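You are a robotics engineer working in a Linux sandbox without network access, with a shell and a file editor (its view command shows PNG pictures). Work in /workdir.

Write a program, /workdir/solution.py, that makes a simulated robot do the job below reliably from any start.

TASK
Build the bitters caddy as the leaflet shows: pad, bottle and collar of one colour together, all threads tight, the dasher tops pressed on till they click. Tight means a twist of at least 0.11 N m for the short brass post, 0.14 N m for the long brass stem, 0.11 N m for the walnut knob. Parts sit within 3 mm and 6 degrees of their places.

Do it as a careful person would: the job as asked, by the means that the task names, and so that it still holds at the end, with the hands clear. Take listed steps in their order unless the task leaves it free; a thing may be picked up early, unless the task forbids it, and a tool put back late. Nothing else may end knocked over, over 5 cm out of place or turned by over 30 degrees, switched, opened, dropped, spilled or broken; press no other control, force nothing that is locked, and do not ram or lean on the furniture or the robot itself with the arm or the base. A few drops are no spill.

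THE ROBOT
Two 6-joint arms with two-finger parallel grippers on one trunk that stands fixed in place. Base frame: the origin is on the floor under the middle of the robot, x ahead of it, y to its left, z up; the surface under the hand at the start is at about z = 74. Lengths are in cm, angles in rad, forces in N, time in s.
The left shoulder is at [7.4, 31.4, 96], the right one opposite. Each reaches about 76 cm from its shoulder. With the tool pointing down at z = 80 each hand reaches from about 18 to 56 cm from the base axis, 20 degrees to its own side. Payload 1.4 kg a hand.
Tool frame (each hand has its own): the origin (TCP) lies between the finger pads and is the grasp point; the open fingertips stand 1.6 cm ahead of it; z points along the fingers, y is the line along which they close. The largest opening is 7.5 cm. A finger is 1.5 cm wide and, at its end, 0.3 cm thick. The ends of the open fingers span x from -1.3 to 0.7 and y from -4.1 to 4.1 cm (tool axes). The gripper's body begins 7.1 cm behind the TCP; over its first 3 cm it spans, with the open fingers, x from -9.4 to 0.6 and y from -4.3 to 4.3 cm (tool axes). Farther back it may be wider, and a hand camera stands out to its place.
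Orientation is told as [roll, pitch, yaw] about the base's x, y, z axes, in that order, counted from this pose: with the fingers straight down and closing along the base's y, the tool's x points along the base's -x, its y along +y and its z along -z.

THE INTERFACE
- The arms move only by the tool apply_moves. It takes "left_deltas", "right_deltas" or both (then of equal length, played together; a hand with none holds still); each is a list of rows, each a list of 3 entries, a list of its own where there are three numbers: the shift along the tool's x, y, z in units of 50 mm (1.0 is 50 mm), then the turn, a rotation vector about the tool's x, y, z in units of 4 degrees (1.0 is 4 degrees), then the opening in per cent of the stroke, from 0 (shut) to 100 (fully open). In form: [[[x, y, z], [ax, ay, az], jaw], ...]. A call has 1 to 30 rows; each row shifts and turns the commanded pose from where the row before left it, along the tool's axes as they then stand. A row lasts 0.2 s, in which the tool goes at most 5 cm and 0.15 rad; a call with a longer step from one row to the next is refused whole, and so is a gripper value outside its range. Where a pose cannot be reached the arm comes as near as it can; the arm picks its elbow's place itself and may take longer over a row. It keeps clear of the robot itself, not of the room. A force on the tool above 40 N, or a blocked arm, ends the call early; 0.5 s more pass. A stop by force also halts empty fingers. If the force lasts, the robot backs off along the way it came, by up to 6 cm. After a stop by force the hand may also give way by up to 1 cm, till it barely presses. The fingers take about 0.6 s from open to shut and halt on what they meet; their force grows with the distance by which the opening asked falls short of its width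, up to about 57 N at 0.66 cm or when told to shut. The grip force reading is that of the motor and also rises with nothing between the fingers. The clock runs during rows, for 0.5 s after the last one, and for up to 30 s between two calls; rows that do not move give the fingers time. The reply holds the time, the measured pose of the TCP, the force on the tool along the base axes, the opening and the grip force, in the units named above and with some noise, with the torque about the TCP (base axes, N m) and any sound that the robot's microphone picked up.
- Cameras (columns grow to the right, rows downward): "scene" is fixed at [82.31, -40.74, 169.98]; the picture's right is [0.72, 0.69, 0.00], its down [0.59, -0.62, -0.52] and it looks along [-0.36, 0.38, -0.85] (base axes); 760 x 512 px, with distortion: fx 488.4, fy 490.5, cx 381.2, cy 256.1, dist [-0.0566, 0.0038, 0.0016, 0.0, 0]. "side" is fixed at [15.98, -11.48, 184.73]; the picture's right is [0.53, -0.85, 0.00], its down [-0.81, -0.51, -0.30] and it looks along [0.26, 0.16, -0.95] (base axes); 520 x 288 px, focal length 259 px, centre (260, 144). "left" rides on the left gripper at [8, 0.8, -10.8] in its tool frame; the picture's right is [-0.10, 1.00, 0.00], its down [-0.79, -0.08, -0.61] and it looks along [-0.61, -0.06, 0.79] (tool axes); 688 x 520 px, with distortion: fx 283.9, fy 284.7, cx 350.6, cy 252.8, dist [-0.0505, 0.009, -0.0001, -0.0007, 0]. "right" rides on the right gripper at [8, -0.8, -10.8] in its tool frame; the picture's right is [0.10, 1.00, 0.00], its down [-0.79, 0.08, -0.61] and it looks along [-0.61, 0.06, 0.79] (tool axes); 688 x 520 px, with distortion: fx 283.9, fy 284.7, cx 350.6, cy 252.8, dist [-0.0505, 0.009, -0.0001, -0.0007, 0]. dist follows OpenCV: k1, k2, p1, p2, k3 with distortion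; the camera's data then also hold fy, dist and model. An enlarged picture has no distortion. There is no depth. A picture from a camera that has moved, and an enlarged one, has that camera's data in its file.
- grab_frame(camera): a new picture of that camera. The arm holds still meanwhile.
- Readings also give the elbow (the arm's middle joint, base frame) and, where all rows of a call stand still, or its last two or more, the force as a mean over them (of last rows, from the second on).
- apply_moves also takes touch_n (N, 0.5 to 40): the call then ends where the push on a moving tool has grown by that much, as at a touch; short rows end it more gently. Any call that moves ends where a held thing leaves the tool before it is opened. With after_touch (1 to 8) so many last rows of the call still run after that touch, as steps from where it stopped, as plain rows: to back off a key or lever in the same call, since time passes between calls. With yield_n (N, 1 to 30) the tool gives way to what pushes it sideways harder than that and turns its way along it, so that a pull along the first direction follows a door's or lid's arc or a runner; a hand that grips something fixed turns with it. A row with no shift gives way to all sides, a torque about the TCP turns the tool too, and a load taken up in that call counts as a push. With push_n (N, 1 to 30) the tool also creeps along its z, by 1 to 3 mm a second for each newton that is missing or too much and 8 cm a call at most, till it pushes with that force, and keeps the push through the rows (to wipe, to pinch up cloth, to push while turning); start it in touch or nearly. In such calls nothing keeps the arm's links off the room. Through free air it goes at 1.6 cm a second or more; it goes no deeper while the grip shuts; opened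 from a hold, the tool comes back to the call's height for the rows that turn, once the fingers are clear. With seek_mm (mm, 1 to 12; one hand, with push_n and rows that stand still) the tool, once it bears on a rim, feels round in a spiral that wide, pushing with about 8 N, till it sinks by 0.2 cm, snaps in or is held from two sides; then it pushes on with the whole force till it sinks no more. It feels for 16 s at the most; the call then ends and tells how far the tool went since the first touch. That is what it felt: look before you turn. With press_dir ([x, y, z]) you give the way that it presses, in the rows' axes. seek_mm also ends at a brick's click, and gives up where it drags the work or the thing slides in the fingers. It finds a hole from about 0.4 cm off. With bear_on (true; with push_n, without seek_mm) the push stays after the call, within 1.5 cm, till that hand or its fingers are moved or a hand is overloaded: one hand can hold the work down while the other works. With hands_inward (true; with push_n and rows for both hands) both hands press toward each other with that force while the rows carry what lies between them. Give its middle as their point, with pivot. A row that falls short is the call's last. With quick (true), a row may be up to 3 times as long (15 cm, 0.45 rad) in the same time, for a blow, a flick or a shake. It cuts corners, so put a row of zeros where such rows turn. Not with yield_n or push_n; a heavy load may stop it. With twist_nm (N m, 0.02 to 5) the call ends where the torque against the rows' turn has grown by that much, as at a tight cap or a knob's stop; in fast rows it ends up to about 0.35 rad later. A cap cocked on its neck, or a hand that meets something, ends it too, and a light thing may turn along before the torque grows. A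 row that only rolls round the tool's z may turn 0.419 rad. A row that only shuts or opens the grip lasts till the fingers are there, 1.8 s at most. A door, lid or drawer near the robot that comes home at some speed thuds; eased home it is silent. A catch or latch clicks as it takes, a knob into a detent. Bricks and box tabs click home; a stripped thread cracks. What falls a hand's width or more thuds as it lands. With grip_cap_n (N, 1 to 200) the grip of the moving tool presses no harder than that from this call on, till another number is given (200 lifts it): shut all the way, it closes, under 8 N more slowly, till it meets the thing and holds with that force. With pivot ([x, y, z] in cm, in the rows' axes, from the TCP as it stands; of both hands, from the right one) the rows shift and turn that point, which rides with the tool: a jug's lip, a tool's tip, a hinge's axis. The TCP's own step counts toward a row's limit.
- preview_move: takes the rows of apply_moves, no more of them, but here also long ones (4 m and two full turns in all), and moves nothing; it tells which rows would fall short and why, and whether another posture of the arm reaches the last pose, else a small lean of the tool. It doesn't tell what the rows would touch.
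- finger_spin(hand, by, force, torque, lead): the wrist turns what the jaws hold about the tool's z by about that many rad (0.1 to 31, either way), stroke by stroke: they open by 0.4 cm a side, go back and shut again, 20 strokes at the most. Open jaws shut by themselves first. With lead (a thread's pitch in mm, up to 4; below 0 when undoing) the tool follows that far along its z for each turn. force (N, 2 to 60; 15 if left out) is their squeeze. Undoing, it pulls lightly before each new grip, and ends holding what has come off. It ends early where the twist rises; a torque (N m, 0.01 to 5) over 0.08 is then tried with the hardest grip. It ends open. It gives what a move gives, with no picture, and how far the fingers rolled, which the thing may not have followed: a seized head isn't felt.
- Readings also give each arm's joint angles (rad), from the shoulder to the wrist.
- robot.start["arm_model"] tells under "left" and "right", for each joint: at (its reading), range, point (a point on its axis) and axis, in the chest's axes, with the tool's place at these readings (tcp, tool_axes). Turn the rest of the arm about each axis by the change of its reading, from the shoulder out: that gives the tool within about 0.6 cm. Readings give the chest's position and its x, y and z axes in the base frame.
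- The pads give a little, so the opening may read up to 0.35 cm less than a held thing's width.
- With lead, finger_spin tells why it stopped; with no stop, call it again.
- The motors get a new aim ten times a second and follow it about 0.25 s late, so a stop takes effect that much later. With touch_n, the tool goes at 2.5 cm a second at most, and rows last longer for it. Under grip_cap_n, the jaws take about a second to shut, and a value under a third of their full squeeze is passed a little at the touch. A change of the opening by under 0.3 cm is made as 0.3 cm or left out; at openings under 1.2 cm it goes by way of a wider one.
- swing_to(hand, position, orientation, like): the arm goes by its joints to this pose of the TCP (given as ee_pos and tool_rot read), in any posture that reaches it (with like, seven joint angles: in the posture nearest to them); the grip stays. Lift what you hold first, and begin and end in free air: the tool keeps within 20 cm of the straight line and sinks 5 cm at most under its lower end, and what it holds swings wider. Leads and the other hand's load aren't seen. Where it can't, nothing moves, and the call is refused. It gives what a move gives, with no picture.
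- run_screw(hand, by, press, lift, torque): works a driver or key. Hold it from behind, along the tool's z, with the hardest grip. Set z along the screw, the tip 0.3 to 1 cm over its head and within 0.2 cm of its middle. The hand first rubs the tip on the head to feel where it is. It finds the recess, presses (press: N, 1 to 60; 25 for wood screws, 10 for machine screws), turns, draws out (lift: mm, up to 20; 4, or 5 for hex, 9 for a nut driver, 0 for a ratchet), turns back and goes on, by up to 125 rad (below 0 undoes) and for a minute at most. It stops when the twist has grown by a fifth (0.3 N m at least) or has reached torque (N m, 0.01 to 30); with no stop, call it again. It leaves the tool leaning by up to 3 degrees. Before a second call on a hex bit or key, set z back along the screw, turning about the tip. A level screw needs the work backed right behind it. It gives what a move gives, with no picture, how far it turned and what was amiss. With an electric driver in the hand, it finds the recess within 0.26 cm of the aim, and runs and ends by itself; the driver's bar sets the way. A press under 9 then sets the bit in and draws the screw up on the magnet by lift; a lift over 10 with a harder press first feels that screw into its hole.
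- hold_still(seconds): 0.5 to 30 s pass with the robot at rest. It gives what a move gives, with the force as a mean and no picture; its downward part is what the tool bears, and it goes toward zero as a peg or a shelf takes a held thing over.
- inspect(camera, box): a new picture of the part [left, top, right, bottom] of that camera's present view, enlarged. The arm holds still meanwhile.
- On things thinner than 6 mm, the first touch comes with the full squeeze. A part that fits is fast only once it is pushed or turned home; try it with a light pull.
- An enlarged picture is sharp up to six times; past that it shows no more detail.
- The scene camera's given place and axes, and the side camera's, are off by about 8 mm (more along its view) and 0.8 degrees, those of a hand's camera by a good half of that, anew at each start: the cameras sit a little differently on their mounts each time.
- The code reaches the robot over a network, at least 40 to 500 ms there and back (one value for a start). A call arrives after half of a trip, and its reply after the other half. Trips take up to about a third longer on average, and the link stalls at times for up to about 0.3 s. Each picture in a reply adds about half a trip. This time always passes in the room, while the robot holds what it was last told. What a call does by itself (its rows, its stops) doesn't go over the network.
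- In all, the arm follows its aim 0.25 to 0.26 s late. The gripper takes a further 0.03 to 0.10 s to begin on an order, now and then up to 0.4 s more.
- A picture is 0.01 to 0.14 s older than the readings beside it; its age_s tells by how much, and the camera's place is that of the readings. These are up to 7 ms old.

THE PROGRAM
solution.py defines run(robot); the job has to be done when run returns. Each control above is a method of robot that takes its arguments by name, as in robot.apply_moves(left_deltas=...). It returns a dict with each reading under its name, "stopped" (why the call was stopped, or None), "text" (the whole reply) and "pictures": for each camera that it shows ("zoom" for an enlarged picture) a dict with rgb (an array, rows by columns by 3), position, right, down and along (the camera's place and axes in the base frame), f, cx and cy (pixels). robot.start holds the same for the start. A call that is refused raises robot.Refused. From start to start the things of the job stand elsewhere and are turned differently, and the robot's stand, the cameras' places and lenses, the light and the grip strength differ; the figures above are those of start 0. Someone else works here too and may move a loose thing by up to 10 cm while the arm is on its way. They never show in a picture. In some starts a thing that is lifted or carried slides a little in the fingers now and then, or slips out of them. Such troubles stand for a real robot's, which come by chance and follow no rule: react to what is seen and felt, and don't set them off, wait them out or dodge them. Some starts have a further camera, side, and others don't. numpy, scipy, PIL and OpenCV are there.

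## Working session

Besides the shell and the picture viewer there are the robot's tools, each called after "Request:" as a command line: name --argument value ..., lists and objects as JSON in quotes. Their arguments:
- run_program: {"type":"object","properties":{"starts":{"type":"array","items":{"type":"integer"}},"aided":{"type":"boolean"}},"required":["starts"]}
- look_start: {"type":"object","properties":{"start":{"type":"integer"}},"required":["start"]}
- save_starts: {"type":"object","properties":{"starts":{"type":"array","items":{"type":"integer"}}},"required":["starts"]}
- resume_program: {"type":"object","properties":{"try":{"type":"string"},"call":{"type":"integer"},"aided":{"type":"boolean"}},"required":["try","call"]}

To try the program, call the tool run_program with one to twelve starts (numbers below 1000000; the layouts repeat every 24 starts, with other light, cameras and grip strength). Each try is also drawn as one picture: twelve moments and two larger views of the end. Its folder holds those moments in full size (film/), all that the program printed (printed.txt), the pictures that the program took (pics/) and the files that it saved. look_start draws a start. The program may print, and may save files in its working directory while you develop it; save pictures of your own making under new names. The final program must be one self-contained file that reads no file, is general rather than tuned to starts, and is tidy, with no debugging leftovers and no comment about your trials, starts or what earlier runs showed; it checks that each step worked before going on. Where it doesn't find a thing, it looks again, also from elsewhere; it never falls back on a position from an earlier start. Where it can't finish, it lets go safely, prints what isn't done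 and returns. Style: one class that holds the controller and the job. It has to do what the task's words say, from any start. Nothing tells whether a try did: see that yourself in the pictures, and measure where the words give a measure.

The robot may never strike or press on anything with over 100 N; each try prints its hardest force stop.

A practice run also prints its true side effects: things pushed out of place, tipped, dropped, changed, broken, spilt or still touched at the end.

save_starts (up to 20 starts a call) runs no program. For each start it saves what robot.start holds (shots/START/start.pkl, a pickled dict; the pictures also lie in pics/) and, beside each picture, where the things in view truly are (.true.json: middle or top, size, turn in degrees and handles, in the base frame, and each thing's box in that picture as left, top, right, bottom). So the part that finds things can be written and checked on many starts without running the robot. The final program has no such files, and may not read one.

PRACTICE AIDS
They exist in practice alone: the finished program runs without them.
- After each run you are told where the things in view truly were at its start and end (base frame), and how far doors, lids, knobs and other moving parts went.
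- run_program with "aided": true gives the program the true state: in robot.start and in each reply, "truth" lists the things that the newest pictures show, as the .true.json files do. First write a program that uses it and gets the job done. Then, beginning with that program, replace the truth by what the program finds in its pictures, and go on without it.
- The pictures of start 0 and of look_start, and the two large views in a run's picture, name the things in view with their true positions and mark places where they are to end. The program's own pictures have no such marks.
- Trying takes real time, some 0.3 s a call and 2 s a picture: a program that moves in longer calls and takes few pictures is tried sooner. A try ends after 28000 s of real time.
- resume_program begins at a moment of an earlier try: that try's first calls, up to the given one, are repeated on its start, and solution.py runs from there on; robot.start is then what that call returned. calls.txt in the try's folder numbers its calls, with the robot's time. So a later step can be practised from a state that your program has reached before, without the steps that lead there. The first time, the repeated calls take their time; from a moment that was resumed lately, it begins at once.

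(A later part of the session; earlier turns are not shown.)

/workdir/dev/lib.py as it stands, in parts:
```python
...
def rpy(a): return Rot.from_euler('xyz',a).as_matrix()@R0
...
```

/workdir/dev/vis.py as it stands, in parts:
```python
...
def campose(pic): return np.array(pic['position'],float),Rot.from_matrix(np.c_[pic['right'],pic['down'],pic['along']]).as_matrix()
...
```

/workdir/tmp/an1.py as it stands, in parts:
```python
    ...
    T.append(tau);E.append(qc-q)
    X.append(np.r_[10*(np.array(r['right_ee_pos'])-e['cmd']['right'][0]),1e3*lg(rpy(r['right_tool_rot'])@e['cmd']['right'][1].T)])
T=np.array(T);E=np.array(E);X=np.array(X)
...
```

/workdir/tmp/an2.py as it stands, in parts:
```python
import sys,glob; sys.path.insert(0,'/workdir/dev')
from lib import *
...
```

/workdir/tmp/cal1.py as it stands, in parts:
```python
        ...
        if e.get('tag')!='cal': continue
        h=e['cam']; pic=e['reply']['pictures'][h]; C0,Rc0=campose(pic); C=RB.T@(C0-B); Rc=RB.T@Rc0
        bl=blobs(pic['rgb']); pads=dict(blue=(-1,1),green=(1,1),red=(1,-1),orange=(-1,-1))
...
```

View /workdir/tmp/a.png

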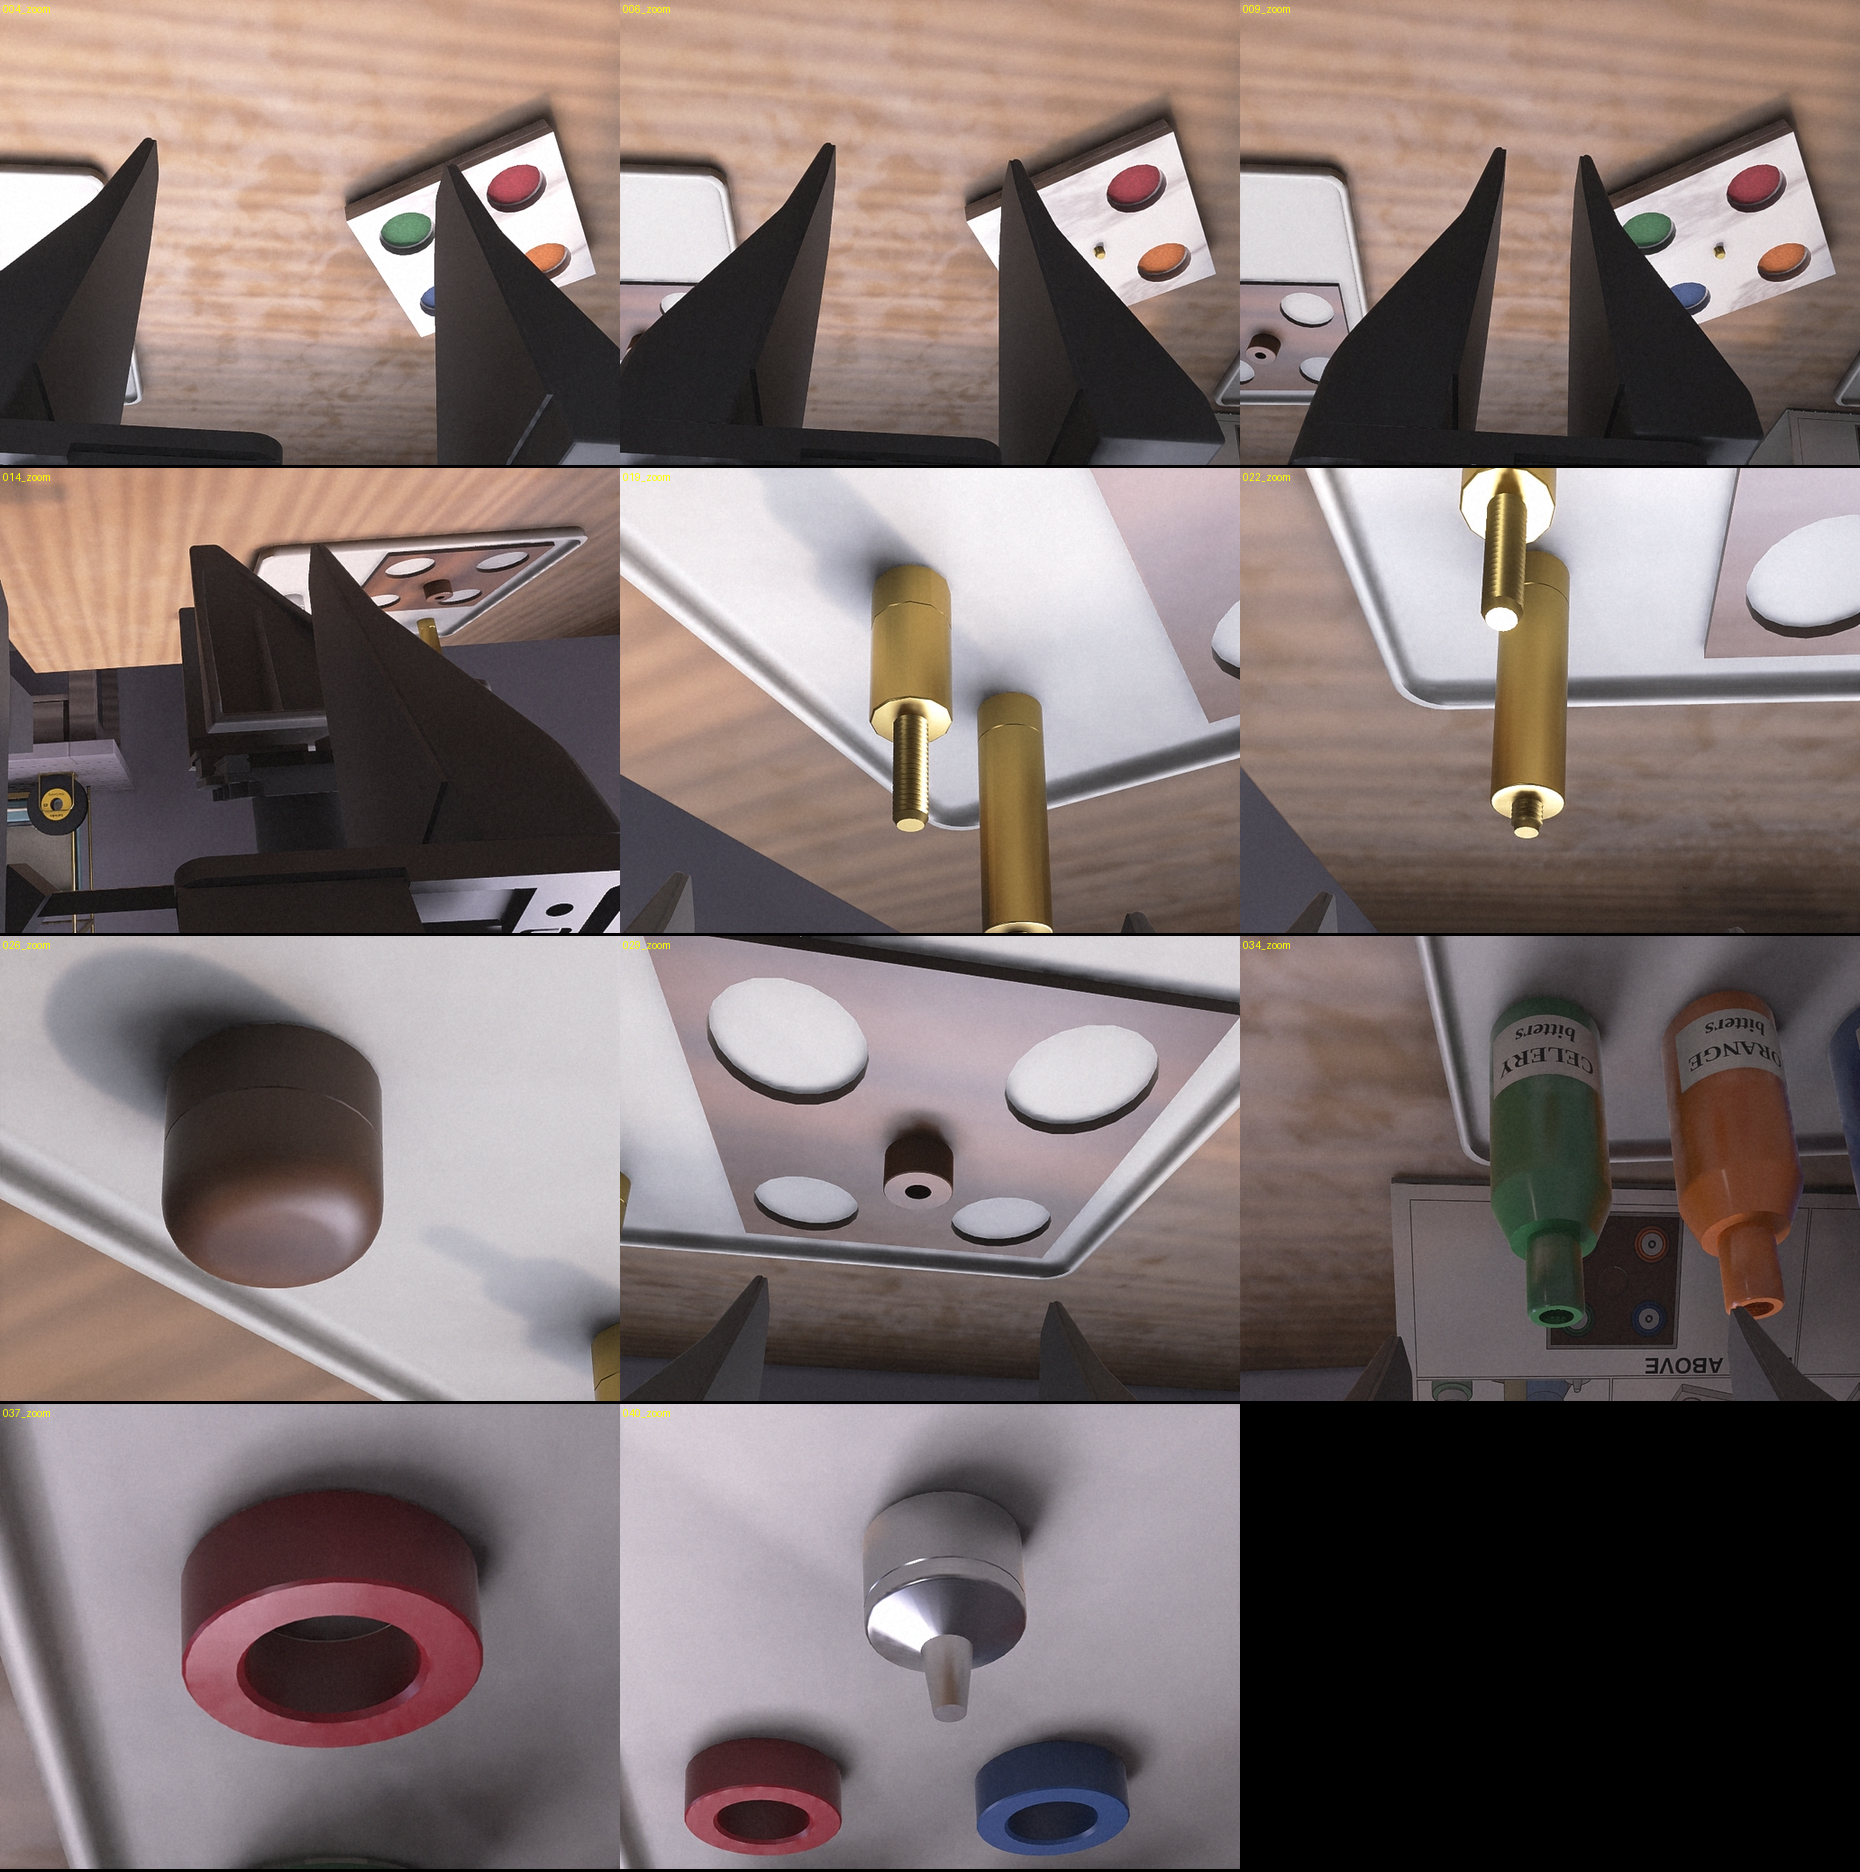

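```bash
cd /workdir; cat > tmp/fing.py <<'EOF'
import sys,glob; sys.path.insert(0,'/workdir/dev')
from vis import *
L=pickle.load(open(glob.glob('runs/010*/log.pkl')[0],'rb'))
V=[]
for e in L['log']:
    if e.get('tag','').startswith('fing'):
        pic=e['reply']['pictures']['zoom']; l=e['last']; p=np.array(l['right_ee_pos']); R=rpy(l['right_tool_rot']); C,Rc=campose(pic)
        V.append((pic,R.T@(C-p),R.T@Rc,l['right_grip_width'])); print(V[-1][1],V[-1][3],pic['f'],pic['cx'],pic['cy'])
# silhouettes per row
S=[]
for pic,C,Rc,w in V:
    g=cv2.GaussianBlur(pic['rgb'].astype(np.float32),(0,0),.7).max(2); m=(g<75).astype(np.uint8)
    n,lab=cv2.connectedComponents(m); 
    im=cv2.resize(np.clip(pic['rgb'][130:330,100:620].astype(float)*2,0,255).astype(np.uint8),None,fx=3,fy=3,interpolation=cv2.INTER_CUBIC); S.append(im)
im=np.vstack(S)
for k in range(3):
  for x in range(100,620,20):
    cv2.line(im,((x-100)*3+1,k*600),((x-100)*3+1,k*600+10),(255,0,0)); cv2.putText(im,str(x),((x-100)*3-12,k*600+24),0,.4,(255,0,0))
  for y in range(140,330,20):
    cv2.line(im,(0,k*600+(y-130)*3+1),(10,k*600+(y-130)*3+1),(255,0,0)); cv2.putText(im,str(y),(12,k*600+(y-130)*3+5),0,.4,(255,0,0))
cv2.imwrite('tmp/a.png',im[:,:,::-1]); pickle.dump(V,open('tmp/fing.pkl','wb'))
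EOF
python3 tmp/fing.py
```

```text
[  8.008  -0.814 -10.736] 7.5 624.4 344.8 230.0
[  8.008  -0.804 -10.736] 4.5 624.4 344.8 230.0
[  8.008  -0.804 -10.736] 1.9 624.4 344.8 230.0
```

View /workdir/tmp/a.png

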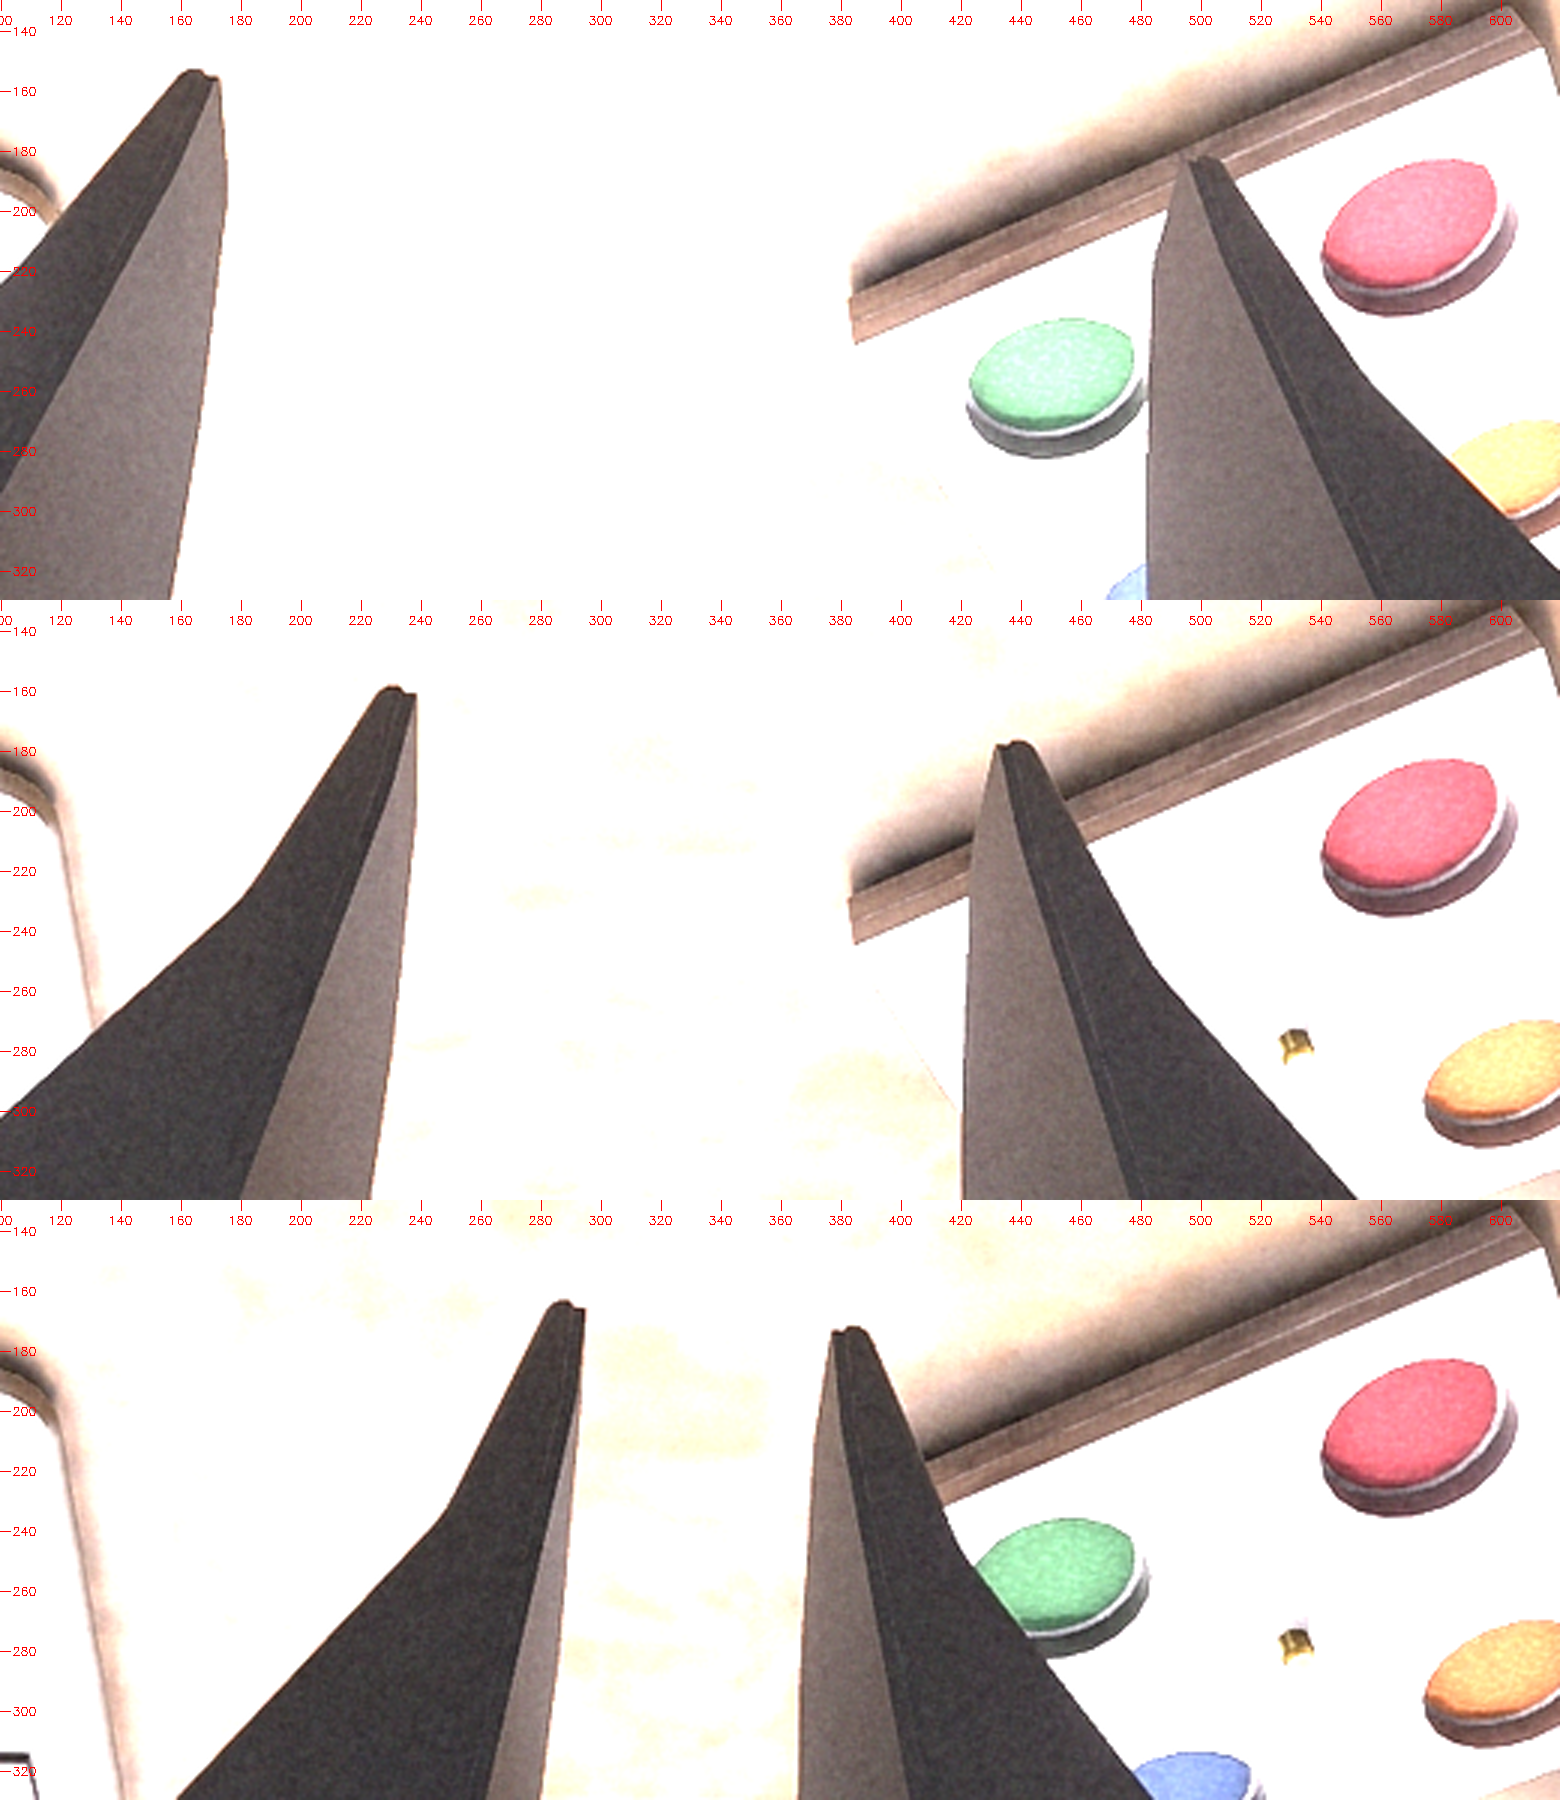

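```bash
cd /workdir; ls; ls dev tmp runs; cat dev/lib.py
```

```text
dev
pics
runs
shots
solution.py
start0
tmp
dev:
__pycache__
lib.py
sheet.py
vis.py

runs:
003_start1
004_start10
005_start10
006_start10
007_start9
008_start0
008_start11
008_start7
008_start9
009_start9
010_start10

tmp:
a.png
an1.py
an2.py
b.png
cal.pkl
cal1.py
cal2.py
cal3.py
fing.pkl
fing.py
scenes0.png
scenes1.png
scenes2.png
import numpy as np, pickle, time
from scipy.spatial.transform import Rotation as Rot
np.set_printoptions(precision=3, suppress=True, linewidth=200)
R0=np.diag([-1.,1,-1])
J=[0,1,3,4,5,6]
def rv(v): return Rot.from_rotvec(v).as_matrix()
def lg(R): return Rot.from_matrix(R).as_rotvec()
def rpy(a): return Rot.from_euler('xyz',a).as_matrix()@R0
def to_rpy(R): return Rot.from_matrix(R@R0).as_euler('xyz')
class Kin:
    def __init__(s,start,h):
        m=start['arm_model'][h]; c=np.array(start['chest position'],float)
        s.at=np.array(m['at'])[J]; s.pt=np.array(m['point'])[J]+c
        s.ax=np.array(m['axis'])[J]; s.ax/=np.linalg.norm(s.ax,axis=1)[:,None]
        s.p=np.array(m['tcp'])+c; s.R=Rot.from_matrix(np.array(m['tool_axes']).T).as_matrix()
        s.rng=np.array(m['range'])[J]
    def fk(s,q,full=False):
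        R=np.eye(3); t=np.zeros(3); P=[];A=[]
        for i in range(6):
            P.append(R@s.pt[i]+t); A.append(R@s.ax[i])
            Ri=rv(s.ax[i]*(q[i]-s.at[i])); t=t+R@(s.pt[i]-Ri@s.pt[i]); R=R@Ri
        p=R@s.p+t; Rt=R@s.R
        if full: return p,Rt,np.array(P),np.array(A)
        return p,Rt
    def jac(s,q):
        p,R,P,A=s.fk(q,True)
        return p,R,np.vstack([np.cross(A,p-P).T,A.T])
    def ik(s,p,R,q):
        q=np.array(q,float)
        for _ in range(60):
            pp,RR,Jm=s.jac(q); e=np.r_[p-pp,20*lg(R@RR.T)]; Jm[3:]*=20
            d=np.linalg.solve(Jm.T@Jm+1e-2*np.eye(6),Jm.T@e); d*=min(1,0.3/max(np.abs(d).max(),1e-9))
            q=np.clip(q+d,s.rng[:,0],s.rng[:,1])
            if np.abs(d).max()<1e-7: break
        return q,np.linalg.norm(e)
class Dev:
    def __init__(s,robot,model=None):
        s.r=robot; s.last=robot.start; m=model or robot.start
        s.k={h:Kin(m,h) for h in('left','right')}
        s.cmd={h:s.pose(h) for h in s.k}; s.jaw={h:100 for h in s.k}; s.log=[]
    def pose(s,h): return np.array(s.last[h+'_ee_pos']),rpy(s.last[h+'_tool_rot'])
    def q(s,h): return np.array(s.last[h+'_joint angles'])[J]
    def note(s,r,**k):
        if 'time' in r: s.last=r
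        s.log.append(dict(k,reply=r,last=s.last,cmd=dict(s.cmd)))
        return r
    def rows(s,h,p,R,step=3.,astep=0.12,n=None):
        p0,Rc=s.cmd[h]; w=lg(Rc.T@R); d=np.array(p)-p0
        n=n or max(1,int(np.ceil(max(np.linalg.norm(d)/step,np.linalg.norm(w)/astep))))
        out=[]
        for i in range(n):
            Ri=Rc@rv(w*i/n)
            out.append([(Ri.T@d/n/5).tolist(),(w/n/np.radians(4)).tolist(),s.jaw[h]])
        s.cmd[h]=(np.array(p,float),R)
        return out
    def go(s,h,p,R=None,still=0,step=3.,astep=0.12,n=None,**k):
        R=s.cmd[h][1] if R is None else R
        rows=s.rows(h,p,R,step,astep,n)+[[[0,0,0],[0,0,0],s.jaw[h]]]*still
        while rows:
            r=s.note(s.r.apply_moves(**{h+'_deltas':rows[:30]},**k),kind='go',h=h); rows=rows[30:]
        if r['stopped']: print('STOP',r['stopped'])
        return r
    def grip(s,h,j,**k):
        s.jaw[h]=j; return s.note(s.r.apply_moves(**{h+'_deltas':[[[0,0,0],[0,0,0],j]]},**k),kind='grip',h=h)
    def pic(s,c,box=None,tag=''):
        r=s.r.grab_frame(camera=c) if box is None else s.r.inspect(camera=c,box=box)
        s.note(r,kind='pic',cam=c,tag=tag)
        return list(r['pictures'].values())[0]
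    def save(s): pickle.dump(dict(start=s.r.start,log=s.log),open('log.pkl','wb'))
def tool(az,lean=0.,spin=0.):
    """tool orientation: heading az, leaning outward, spun about own z"""
    return rv([0,0,az])@rv([0,-lean,0])@R0@rv([0,0,-spin])
def project(pic,X):
    X=np.atleast_2d(X)-pic['position']; x=X@pic['right']; y=X@pic['down']; z=X@pic['along']
    x=x/z;y=y/z
    if 'dist' in pic:
        k1,k2,p1,p2,k3=pic['dist']; r=x*x+y*y; g=1+k1*r+k2*r*r+k3*r**3
        x,y=x*g+2*p1*x*y+p2*(r+2*x*x),y*g+p1*(r+2*y*y)+2*p2*x*y
    return np.c_[pic['f']*x+pic['cx'],pic.get('fy',pic['f'])*y+pic['cy']]
def truth(robot,name):
    return [t for t in robot.start['truth'] if name in t['name']]
```

```bash
cd /workdir; cat dev/vis.py; cat dev/sheet.py; cat solution.py; cat tmp/cal1.py; cat tmp/cal3.py
```

```text
from lib import *
import cv2
from scipy.optimize import least_squares
def campose(pic): return np.array(pic['position'],float),Rot.from_matrix(np.c_[pic['right'],pic['down'],pic['along']]).as_matrix()
def proj(pic,C,Rc,X):
    Y=(np.atleast_2d(X)-C)@Rc; z=np.maximum(Y[:,2],.1); x=Y[:,0]/z;y=Y[:,1]/z
    if 'dist' in pic:
        k1,k2,p1,p2,k3=pic['dist']; r=np.minimum(x*x+y*y,4); g=1+k1*r+k2*r*r+k3*r**3
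        x,y=x*g+2*p1*x*y+p2*(r+2*x*x),y*g+p1*(r+2*y*y)+2*p2*x*y
    return np.c_[pic['f']*x+pic['cx'],pic.get('fy',pic['f'])*y+pic['cy']]
def rays(pic,uv):
    K=np.array([[pic['f'],0,pic['cx']],[0,pic.get('fy',pic['f']),pic['cy']],[0,0,1]])
    n=cv2.undistortPointsIter(np.array(uv,float).reshape(-1,1,2),K,np.array(pic.get('dist',np.zeros(5))),None,None,(3,30,1e-9)).reshape(-1,2)
    return np.c_[n,np.ones(len(n))]
def blobs(rgb):
    f=cv2.GaussianBlur(rgb,(0,0),1); hsv=cv2.cvtColor(f,cv2.COLOR_RGB2HSV).astype(int); H=hsv[...,0]*2;S=hsv[...,1];V=hsv[...,2]
    M=dict(blue=(H>200)&(H<240)&(S>110)&(V>40),green=(H>100)&(H<170)&(S>70)&(V>40),red=((H>330)|(H<4))&(S>110)&(V>50),orange=(H>12)&(H<36)&(S>155)&(V>90))
    out={}
    for c,m in M.items():
        n,l,st,ce=cv2.connectedComponentsWithStats(m.astype(np.uint8)); out[c]=[(ce[i],st[i,4]) for i in range(1,n) if st[i,4]>30]
    return out
def search(img,uv,nrm,reach):
    t=np.arange(-reach-1,reach+1.01,.5); P=uv[:,None]+t[None,:,None]*nrm[:,None]; tg=nrm[:,::-1]*[1,-1]
    S=sum(cv2.remap(img,(P[...,0]+o*tg[:,None,0]).astype(np.float32),(P[...,1]+o*tg[:,None,1]).astype(np.float32),cv2.INTER_LINEAR,borderMode=cv2.BORDER_REPLICATE) for o in(-1.5,0,1.5))/3
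    G=np.linalg.norm(S[:,2:]-S[:,:-2],axis=2); t=t[1:-1]
    pk=(G[:,1:-1]>=G[:,2:])&(G[:,1:-1]>=G[:,:-2]); W=G[:,1:-1]*pk*np.exp(-.5*(t[1:-1]/reach/.8)**2); i=W.argmax(1)+1; n=np.arange(len(uv))
    a,b,c=G[n,i-1],G[n,i],G[n,i+1]; off=t[i]+.25*np.clip((a-c)/np.minimum(a-2*b+c,-1e-6),-1,1)
    return off,b*(W.max(1)>0),S[n,np.minimum(i+5,S.shape[1]-1)],S[n,np.maximum(i-3,0)]
import sys,glob
from PIL import Image, ImageDraw
def sheet(files,out='/workdir/tmp/a.png',cols=3,w=560):
    ims=[Image.open(f).convert('RGB') if isinstance(f,str) else Image.fromarray(f) for f in files]
    h=int(w*0.756); W=Image.new('RGB',(w*cols,h*((len(ims)+cols-1)//cols)))
    for j,(im,f) in enumerate(zip(ims,files)):
        s=min(w/im.width,h/im.height); im=im.resize((int(im.width*s),int(im.height*s)),Image.LANCZOS)
        if isinstance(f,str): ImageDraw.Draw(im).text((3,3),f.split('/')[-1][:-4],fill=(255,255,0))
        W.paste(im,((j%cols)*w,(j//cols)*h))
    W.save(out)
if __name__=='__main__':
    run=sorted(glob.glob(f'/workdir/runs/{int(sys.argv[1]):03d}_*'))[0]
    fs=[]
    for a in sys.argv[4:]:
        lo,_,hi=a.partition('-')
        for n in range(int(lo),int(hi or lo)+1): fs+=sorted(glob.glob(f'{run}/pics/{n:03d}_*.png'))
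    sheet(fs,cols=int(sys.argv[2]),w=int(sys.argv[3]))
import sys; sys.path.insert(0,'/workdir/dev')
from lib import *
def run(robot):
    d=Dev(robot)
    def sw(h,p,R):
        try: d.note(robot.swing_to(hand=h,position=list(map(float,p)),orientation=to_rpy(R).tolist())); d.cmd[h]=(np.array(p,float),R); return True
        except robot.Refused as e: print(e)
    def zoom(h,X,size,tag):
        p,R=d.pose(h); pic=dict(d.pic(h,tag=tag+'_wide')); u=project(pic,X)[0]; s=size*284/np.linalg.norm(X-pic['position'])/2
        d.pic(h,[int(u[0]-s*1.32),int(u[1]-s),int(u[0]+s*1.32),int(u[1]+s)],tag=tag); print(tag,len(d.log))
    B=np.array(truth(robot,'base')[0]['centre'])
    sw('left',[25,35,96],tool(0))
    sw('right',B+[-4,-4,9],tool(.7))
    for j in (100,60,25):
        d.grip('right',j); d.pic('right',[200,150,500,380],tag=f'fing{j}')
    d.grip('right',100)
    sw('right',[34,0,86],tool(0))
    sw('left',[31,14,91],tool(-1.57,.6)); zoom('left',np.array([38,-4,90.]),24,'side')
    sw('left',[25,35,96],tool(0))
    for h,names in(('right',['post','stem','knob','gallery']),('left',['green bitters','red neck','dasher'])):
        for n in names:
            t=[t for t in truth(robot,n) if (t['centre'][1]>0)==(h=='left')][-1]; X=np.array(t['centre']); S=np.array([6,30 if h=='left' else -30]); az=np.arctan2(X[1]-S[1],X[0]-S[0])
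            if n=='knob': az=-.8
            if n=='post': az=-.6
            R=tool(az,.6); p=X-R[:,2]*(5+t['size'][2]*.3)+[0,0,2]
            if sw(h,p,R): zoom(h,X,t['size'][2]*1.1+(4 if n!='gallery' else 14),n)
        sw(h,[25,35 if h=='left' else -35,96],tool(0))
    d.save()
import sys; sys.path.insert(0,'/workdir/dev')
from vis import *
from sheet import sheet
import itertools
def model(a,r,C):
    X=[];N=[]
    s=np.linspace(-7,7,29)
    for k in range(4):
        Rk=rv([0,0,k*np.pi/2]); P=np.c_[np.full(29,7.5),s,0*s]@Rk.T; X.append(P); N.append(np.tile(Rk[:,0],(29,1)))
        t=np.arange(40)*np.pi/20; n=np.c_[np.cos(t),np.sin(t),0*t]; X.append(Rk@[a,a,0]+r*n); N.append(-n)
    return np.vstack(X),np.vstack(N)
out={};dbg=[];AR=[]
for st in (9,0,7,11):
    L=pickle.load(open(f'runs/008_start{st}/log.pkl','rb')); T=[t for t in L['start']['truth'] if 'base' in t['name']][0]
    B=np.array(T['centre']);B[2]=76; RB=rv([0,0,np.radians(T['yaw'])]); res=[]
    for e in L['log']:
        if e.get('tag')!='cal': continue
        h=e['cam']; pic=e['reply']['pictures'][h]; C0,Rc0=campose(pic); C=RB.T@(C0-B); Rc=RB.T@Rc0
        bl=blobs(pic['rgb']); pads=dict(blue=(-1,1),green=(1,1),red=(1,-1),orange=(-1,-1))
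        O=[];U=[]
        for c,v in pads.items():
            X=np.array([4.2*v[0],4.2*v[1],-.6]); u=proj(pic,C,Rc,X)[0]
            b=[x for x in bl[c] if np.linalg.norm(x[0]-u)<50 and x[1]>100]
            if b: O.append(X);U.append(max(b,key=lambda x:x[1])[0])
        if len(O)<3: print('few',st,len(O)); continue
        def pose(x): return C+x[:3],rv(x[3:6])@Rc
        x=least_squares(lambda x:np.r_[(proj(pic,*pose(x),np.array(O))-U).ravel()/3,x[:3]/1,x[3:]/.06],np.zeros(6)).x
        x=np.r_[x,4.2,2.15]; img=cv2.GaussianBlur(pic['rgb'].astype(np.float32),(0,0),.7)
        for it,reach in enumerate((8,6,4,3,2,2)):
            X,N=model(*x[6:],0); u=proj(pic,*pose(x),X); n=proj(pic,*pose(x),X+.02*np.cross(N,[0,0,1]))-u; n=n[:,::-1]*[1,-1]; n/=np.linalg.norm(n,axis=1)[:,None]
            n*=np.sign(((proj(pic,*pose(x),X+.02*N)-u)*n).sum(1))[:,None]
            off,g,o,i_=search(img,u,n,reach); ok=(g>10)&(u>3).all(1)&(u<[685,517]).all(1)&(i_.mean(1)>110)&((o.mean(1)>60)|(np.ptp(o,axis=1)>35)); tg=u+off[:,None]*n
            f=lambda x:np.r_[((proj(pic,*pose(x),model(*x[6:],0)[0])-tg)*n).sum(1)[ok],(x[6:]-[4.2,2.15])*(100 if it<3 or len(sys.argv)>1 else 1)]
            s=least_squares(f,x,loss='cauchy',f_scale=max(.3,reach/6)); x=s.x
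        inl=(np.abs(s.fun)<.5).sum()
        if inl>130:
            Cf,Rf=pose(x); res.append(dict(h=h,C=B+RB@Cf,R=RB@Rf,C0=C0,R0=Rc0,last=e['last'],inl=inl)); AR.append(x[6:])
        im=pic['rgb'].copy()
        for p in u[ok]: cv2.circle(im,tuple(np.round(p).astype(int)),1,(255,0,255),-1)
        cv2.putText(im,str(inl),(5,30),0,1,(255,255,0),2); dbg.append(im)
    out[st]=(L['start'],B,res); print(st,len(res))
    for r in res[::4]: print(r['h'],r['inl'],r['C']-r['C0'],np.degrees(lg(r['R']@r['R0'].T)),np.degrees(lg(r['R0'].T@r['R'])))
print(np.median(AR,0),np.std(AR,0))
for v in out.values(): v[0].pop('pictures')
pickle.dump(out,open('tmp/cal.pkl','wb')); sheet(dbg[:6])
exec(open('tmp/cal2.py').read().split("    print(st,h")[0]+'''
    for name in ('tcp const','tcp const+sep. joint offs','+tool rot','2x+sag'):
        def f(x,prior=True):
            o=[];E=[]
            for r in rs:
                p,R=k.fk(r['q']+x[:6]); 
                if name=='tcp const': p=r['p']+x[13:16]
                if name=='tcp const+sep. joint offs': p=k.fk(r['q']+x[16:22])[0]
                if name=='+tool rot': p=p+x[13:16]; 
                if name=='2x+sag': p=k.fk(r['q']+x[16:22])[0]+x[13:16]
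                C=p+R@(m+x[6:9]); Rc=R@rv(x[9:12])@Rm
                Y=rv([0,0,x[12]]); Ct=B+Y@(r['C']-B); Rt=Y@r['R']
                o.append(np.r_[10*(Rc@Rt.T@(B-Ct)+C-B)/.5,np.degrees(lg(Rc@Rt.T))/.15])
            if not prior: return np.array(o)
            return np.r_[np.ravel(o),x[:6]/.1,x[6:9]/.5,x[9:12]/.02,x[12]/.005,x[13:16]/2,x[16:22]/.05]
        x=least_squares(f,np.zeros(22),loss='soft_l1').x; o=f(x,False)
        print(st,h,name,'rms mm',(o[:,:3].std(0)*.5).round(2),'deg',(o[:,3:].std(0)*.15).round(2),'off',np.degrees(x[:6]).round(1),'cam',x[6:9].round(2),np.degrees(x[9:12]).round(1),x[13:16].round(2),np.degrees(x[16:22]).round(1))
''')
```

View /workdir/start0/pics/000_scene.png

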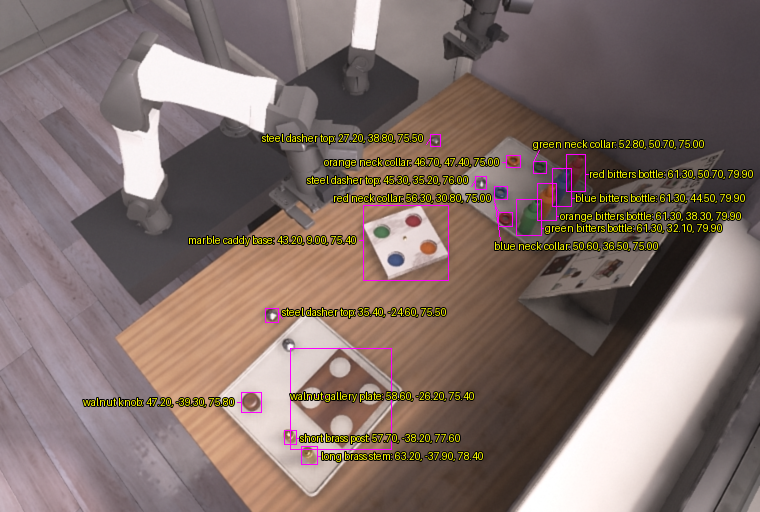

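```bash
cd /workdir; ls runs/010_start10/pics; cat runs/010_start10/printed.txt; cat shots/0/pics/000_scene.true.json 2>/dev/null | head -c 5000; ls shots/0 shots/0/pics
```

```text
000_left.json
000_left.png
000_right.json
000_right.png
000_scene.json
000_scene.png
000_side.json
000_side.png
004_zoom.json
004_zoom.png
006_zoom.json
006_zoom.png
009_zoom.json
009_zoom.png
013_left.json
013_left.png
014_zoom.json
014_zoom.png
018_right.json
018_right.png
019_zoom.json
019_zoom.png
021_right.json
021_right.png
022_zoom.json
022_zoom.png
025_right.json
025_right.png
026_zoom.json
026_zoom.png
028_right.json
028_right.png
029_zoom.json
029_zoom.png
033_left.json
033_left.png
034_zoom.json
034_zoom.png
036_left.json
036_left.png
037_zoom.json
037_zoom.png
039_left.json
039_left.png
040_zoom.json
040_zoom.png
it found no way there; nothing moved
side 12
post 16
stem 19
knob 22
gallery 25
green bitters 29
red neck 32
dasher 35
{"time_s": 0.0, "things": [{"name": "marble caddy base", "centre": [43.2, 9.0, 75.4], "size": [15.0, 15.0, 2.8], "yaw": 157.0, "tilt": 0, "foot_top_z": [74.0, 76.8], "box": [363, 205, 448, 280]}, {"name": "walnut gallery plate", "centre": [58.6, -26.2, 75.4], "size": [14.0, 14.0, 1.8], "yaw": -87.0, "tilt": 0, "foot_top_z": [74.5, 76.3], "box": [290, 348, 391, 449]}, {"name": "orange bitters bottle", "centre": [61.3, 38.3, 79.9], "size": [4.0, 4.0, 10.8], "yaw": -90.0, "tilt": 0, "foot_top_z": [74.5, 85.3], "box": [537, 183, 556, 220]}, {"name": "orange neck collar", "centre": [46.7, 47.4, 75.0], "size": [3.3, 3.3, 1.1], "yaw": -41.0, "tilt": 0, "foot_top_z": [74.5, 75.6], "box": [506, 155, 520, 167]}, {"name": "red bitters bottle", "centre": [61.3, 50.7, 79.9], "size": [4.0, 4.0, 10.8], "yaw": -90.0, "tilt": 0, "foot_top_z": [74.5, 85.3], "box": [566, 154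, 585, 191]}, {"name": "red neck collar", "centre": [56.3, 30.8, 75.0], "size": [3.3, 3.3, 1.1], "yaw": 93.0, "tilt": 0, "foot_top_z": [74.5, 75.6], "box": [498, 212, 512, 226]}, {"name": "green bitters bottle", "centre": [61.3, 32.1, 79.9], "size": [4.0, 4.0, 10.8], "yaw": -90.0, "tilt": 0, "foot_top_z": [74.5, 85.3], "box": [516, 199, 541, 235]}, {"name": "green neck collar", "centre": [52.8, 50.7, 75.0], "size": [3.3, 3.3, 1.1], "yaw": -90.0, "tilt": 0, "foot_top_z": [74.5, 75.6], "box": [533, 161, 546, 173]}, {"name": "blue bitters bottle", "centre": [61.3, 44.5, 79.9], "size": [4.0, 4.0, 10.8], "yaw": -90.0, "tilt": 0, "foot_top_z": [74.5, 85.3], "box": [552, 168, 571, 206]}, {"name": "blue neck collar", "centre": [50.6, 36.5, 75.0], "size": [3.3, 3.3, 1.1], "yaw": 147.0, "tilt": 0, "foot_top_z": [74.5, 75.6], "box": [494, 186, 507, 199]}, {"name": "short brass post", "centre": [57.7, -38.2, 77.6], "size": [1.9, 1.9, 6.2], "yaw": -87.0, "tilt": 0, "foot_top_z": [74.5, 80.7], "box": [284, 430, 296, 444]}, {"name": "long brass stem", "centre": [63.2, -37.9, 78.4], "size": [1.9, 1.9, 7.8], "yaw": -87.0, "tilt": 0, "foot_top_z": [74.5, 82.3], "box": [301, 446, 317, 464]}, {"name": "walnut knob", "centre": [47.2, -39.3, 75.8], "size": [3.2, 3.2, 2.6], "yaw": -87.0, "tilt": 0, "foot_top_z": [74.5, 77.1], "box": [241, 392, 261, 412]}, {"name": "steel dasher top", "centre": [27.2, 38.8, 75.5], "size": [2.5, 2.5, 3.0], "yaw": 37.0, "tilt": 0, "foot_top_z": [74.0, 77.0], "box": [430, 134, 440, 146]}, {"name": "steel dasher top", "centre": [45.3, 35.2, 76.0], "size": [2.5, 2.5, 3.0], "yaw": -90.0, "tilt": 0, "foot_top_z": [74.5, 77.5], "box": [475, 176, 486, 189]}, {"name": "steel dasher top", "centre": [35.4, -24.6, 75.5], "size": [2.5, 2.5, 3.0], "yaw": 101.0, "tilt": 0, "foot_top_z":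 [74.0, 77.0], "box": [265, 308, 278, 322]}]}shots/0:
pics
start.pkl

shots/0/pics:
000_left.json
000_left.png
000_left.true.json
000_right.json
000_right.png
000_right.true.json
000_scene.json
000_scene.png
000_scene.true.json
000_side.json
000_side.png
000_side.true.json
```

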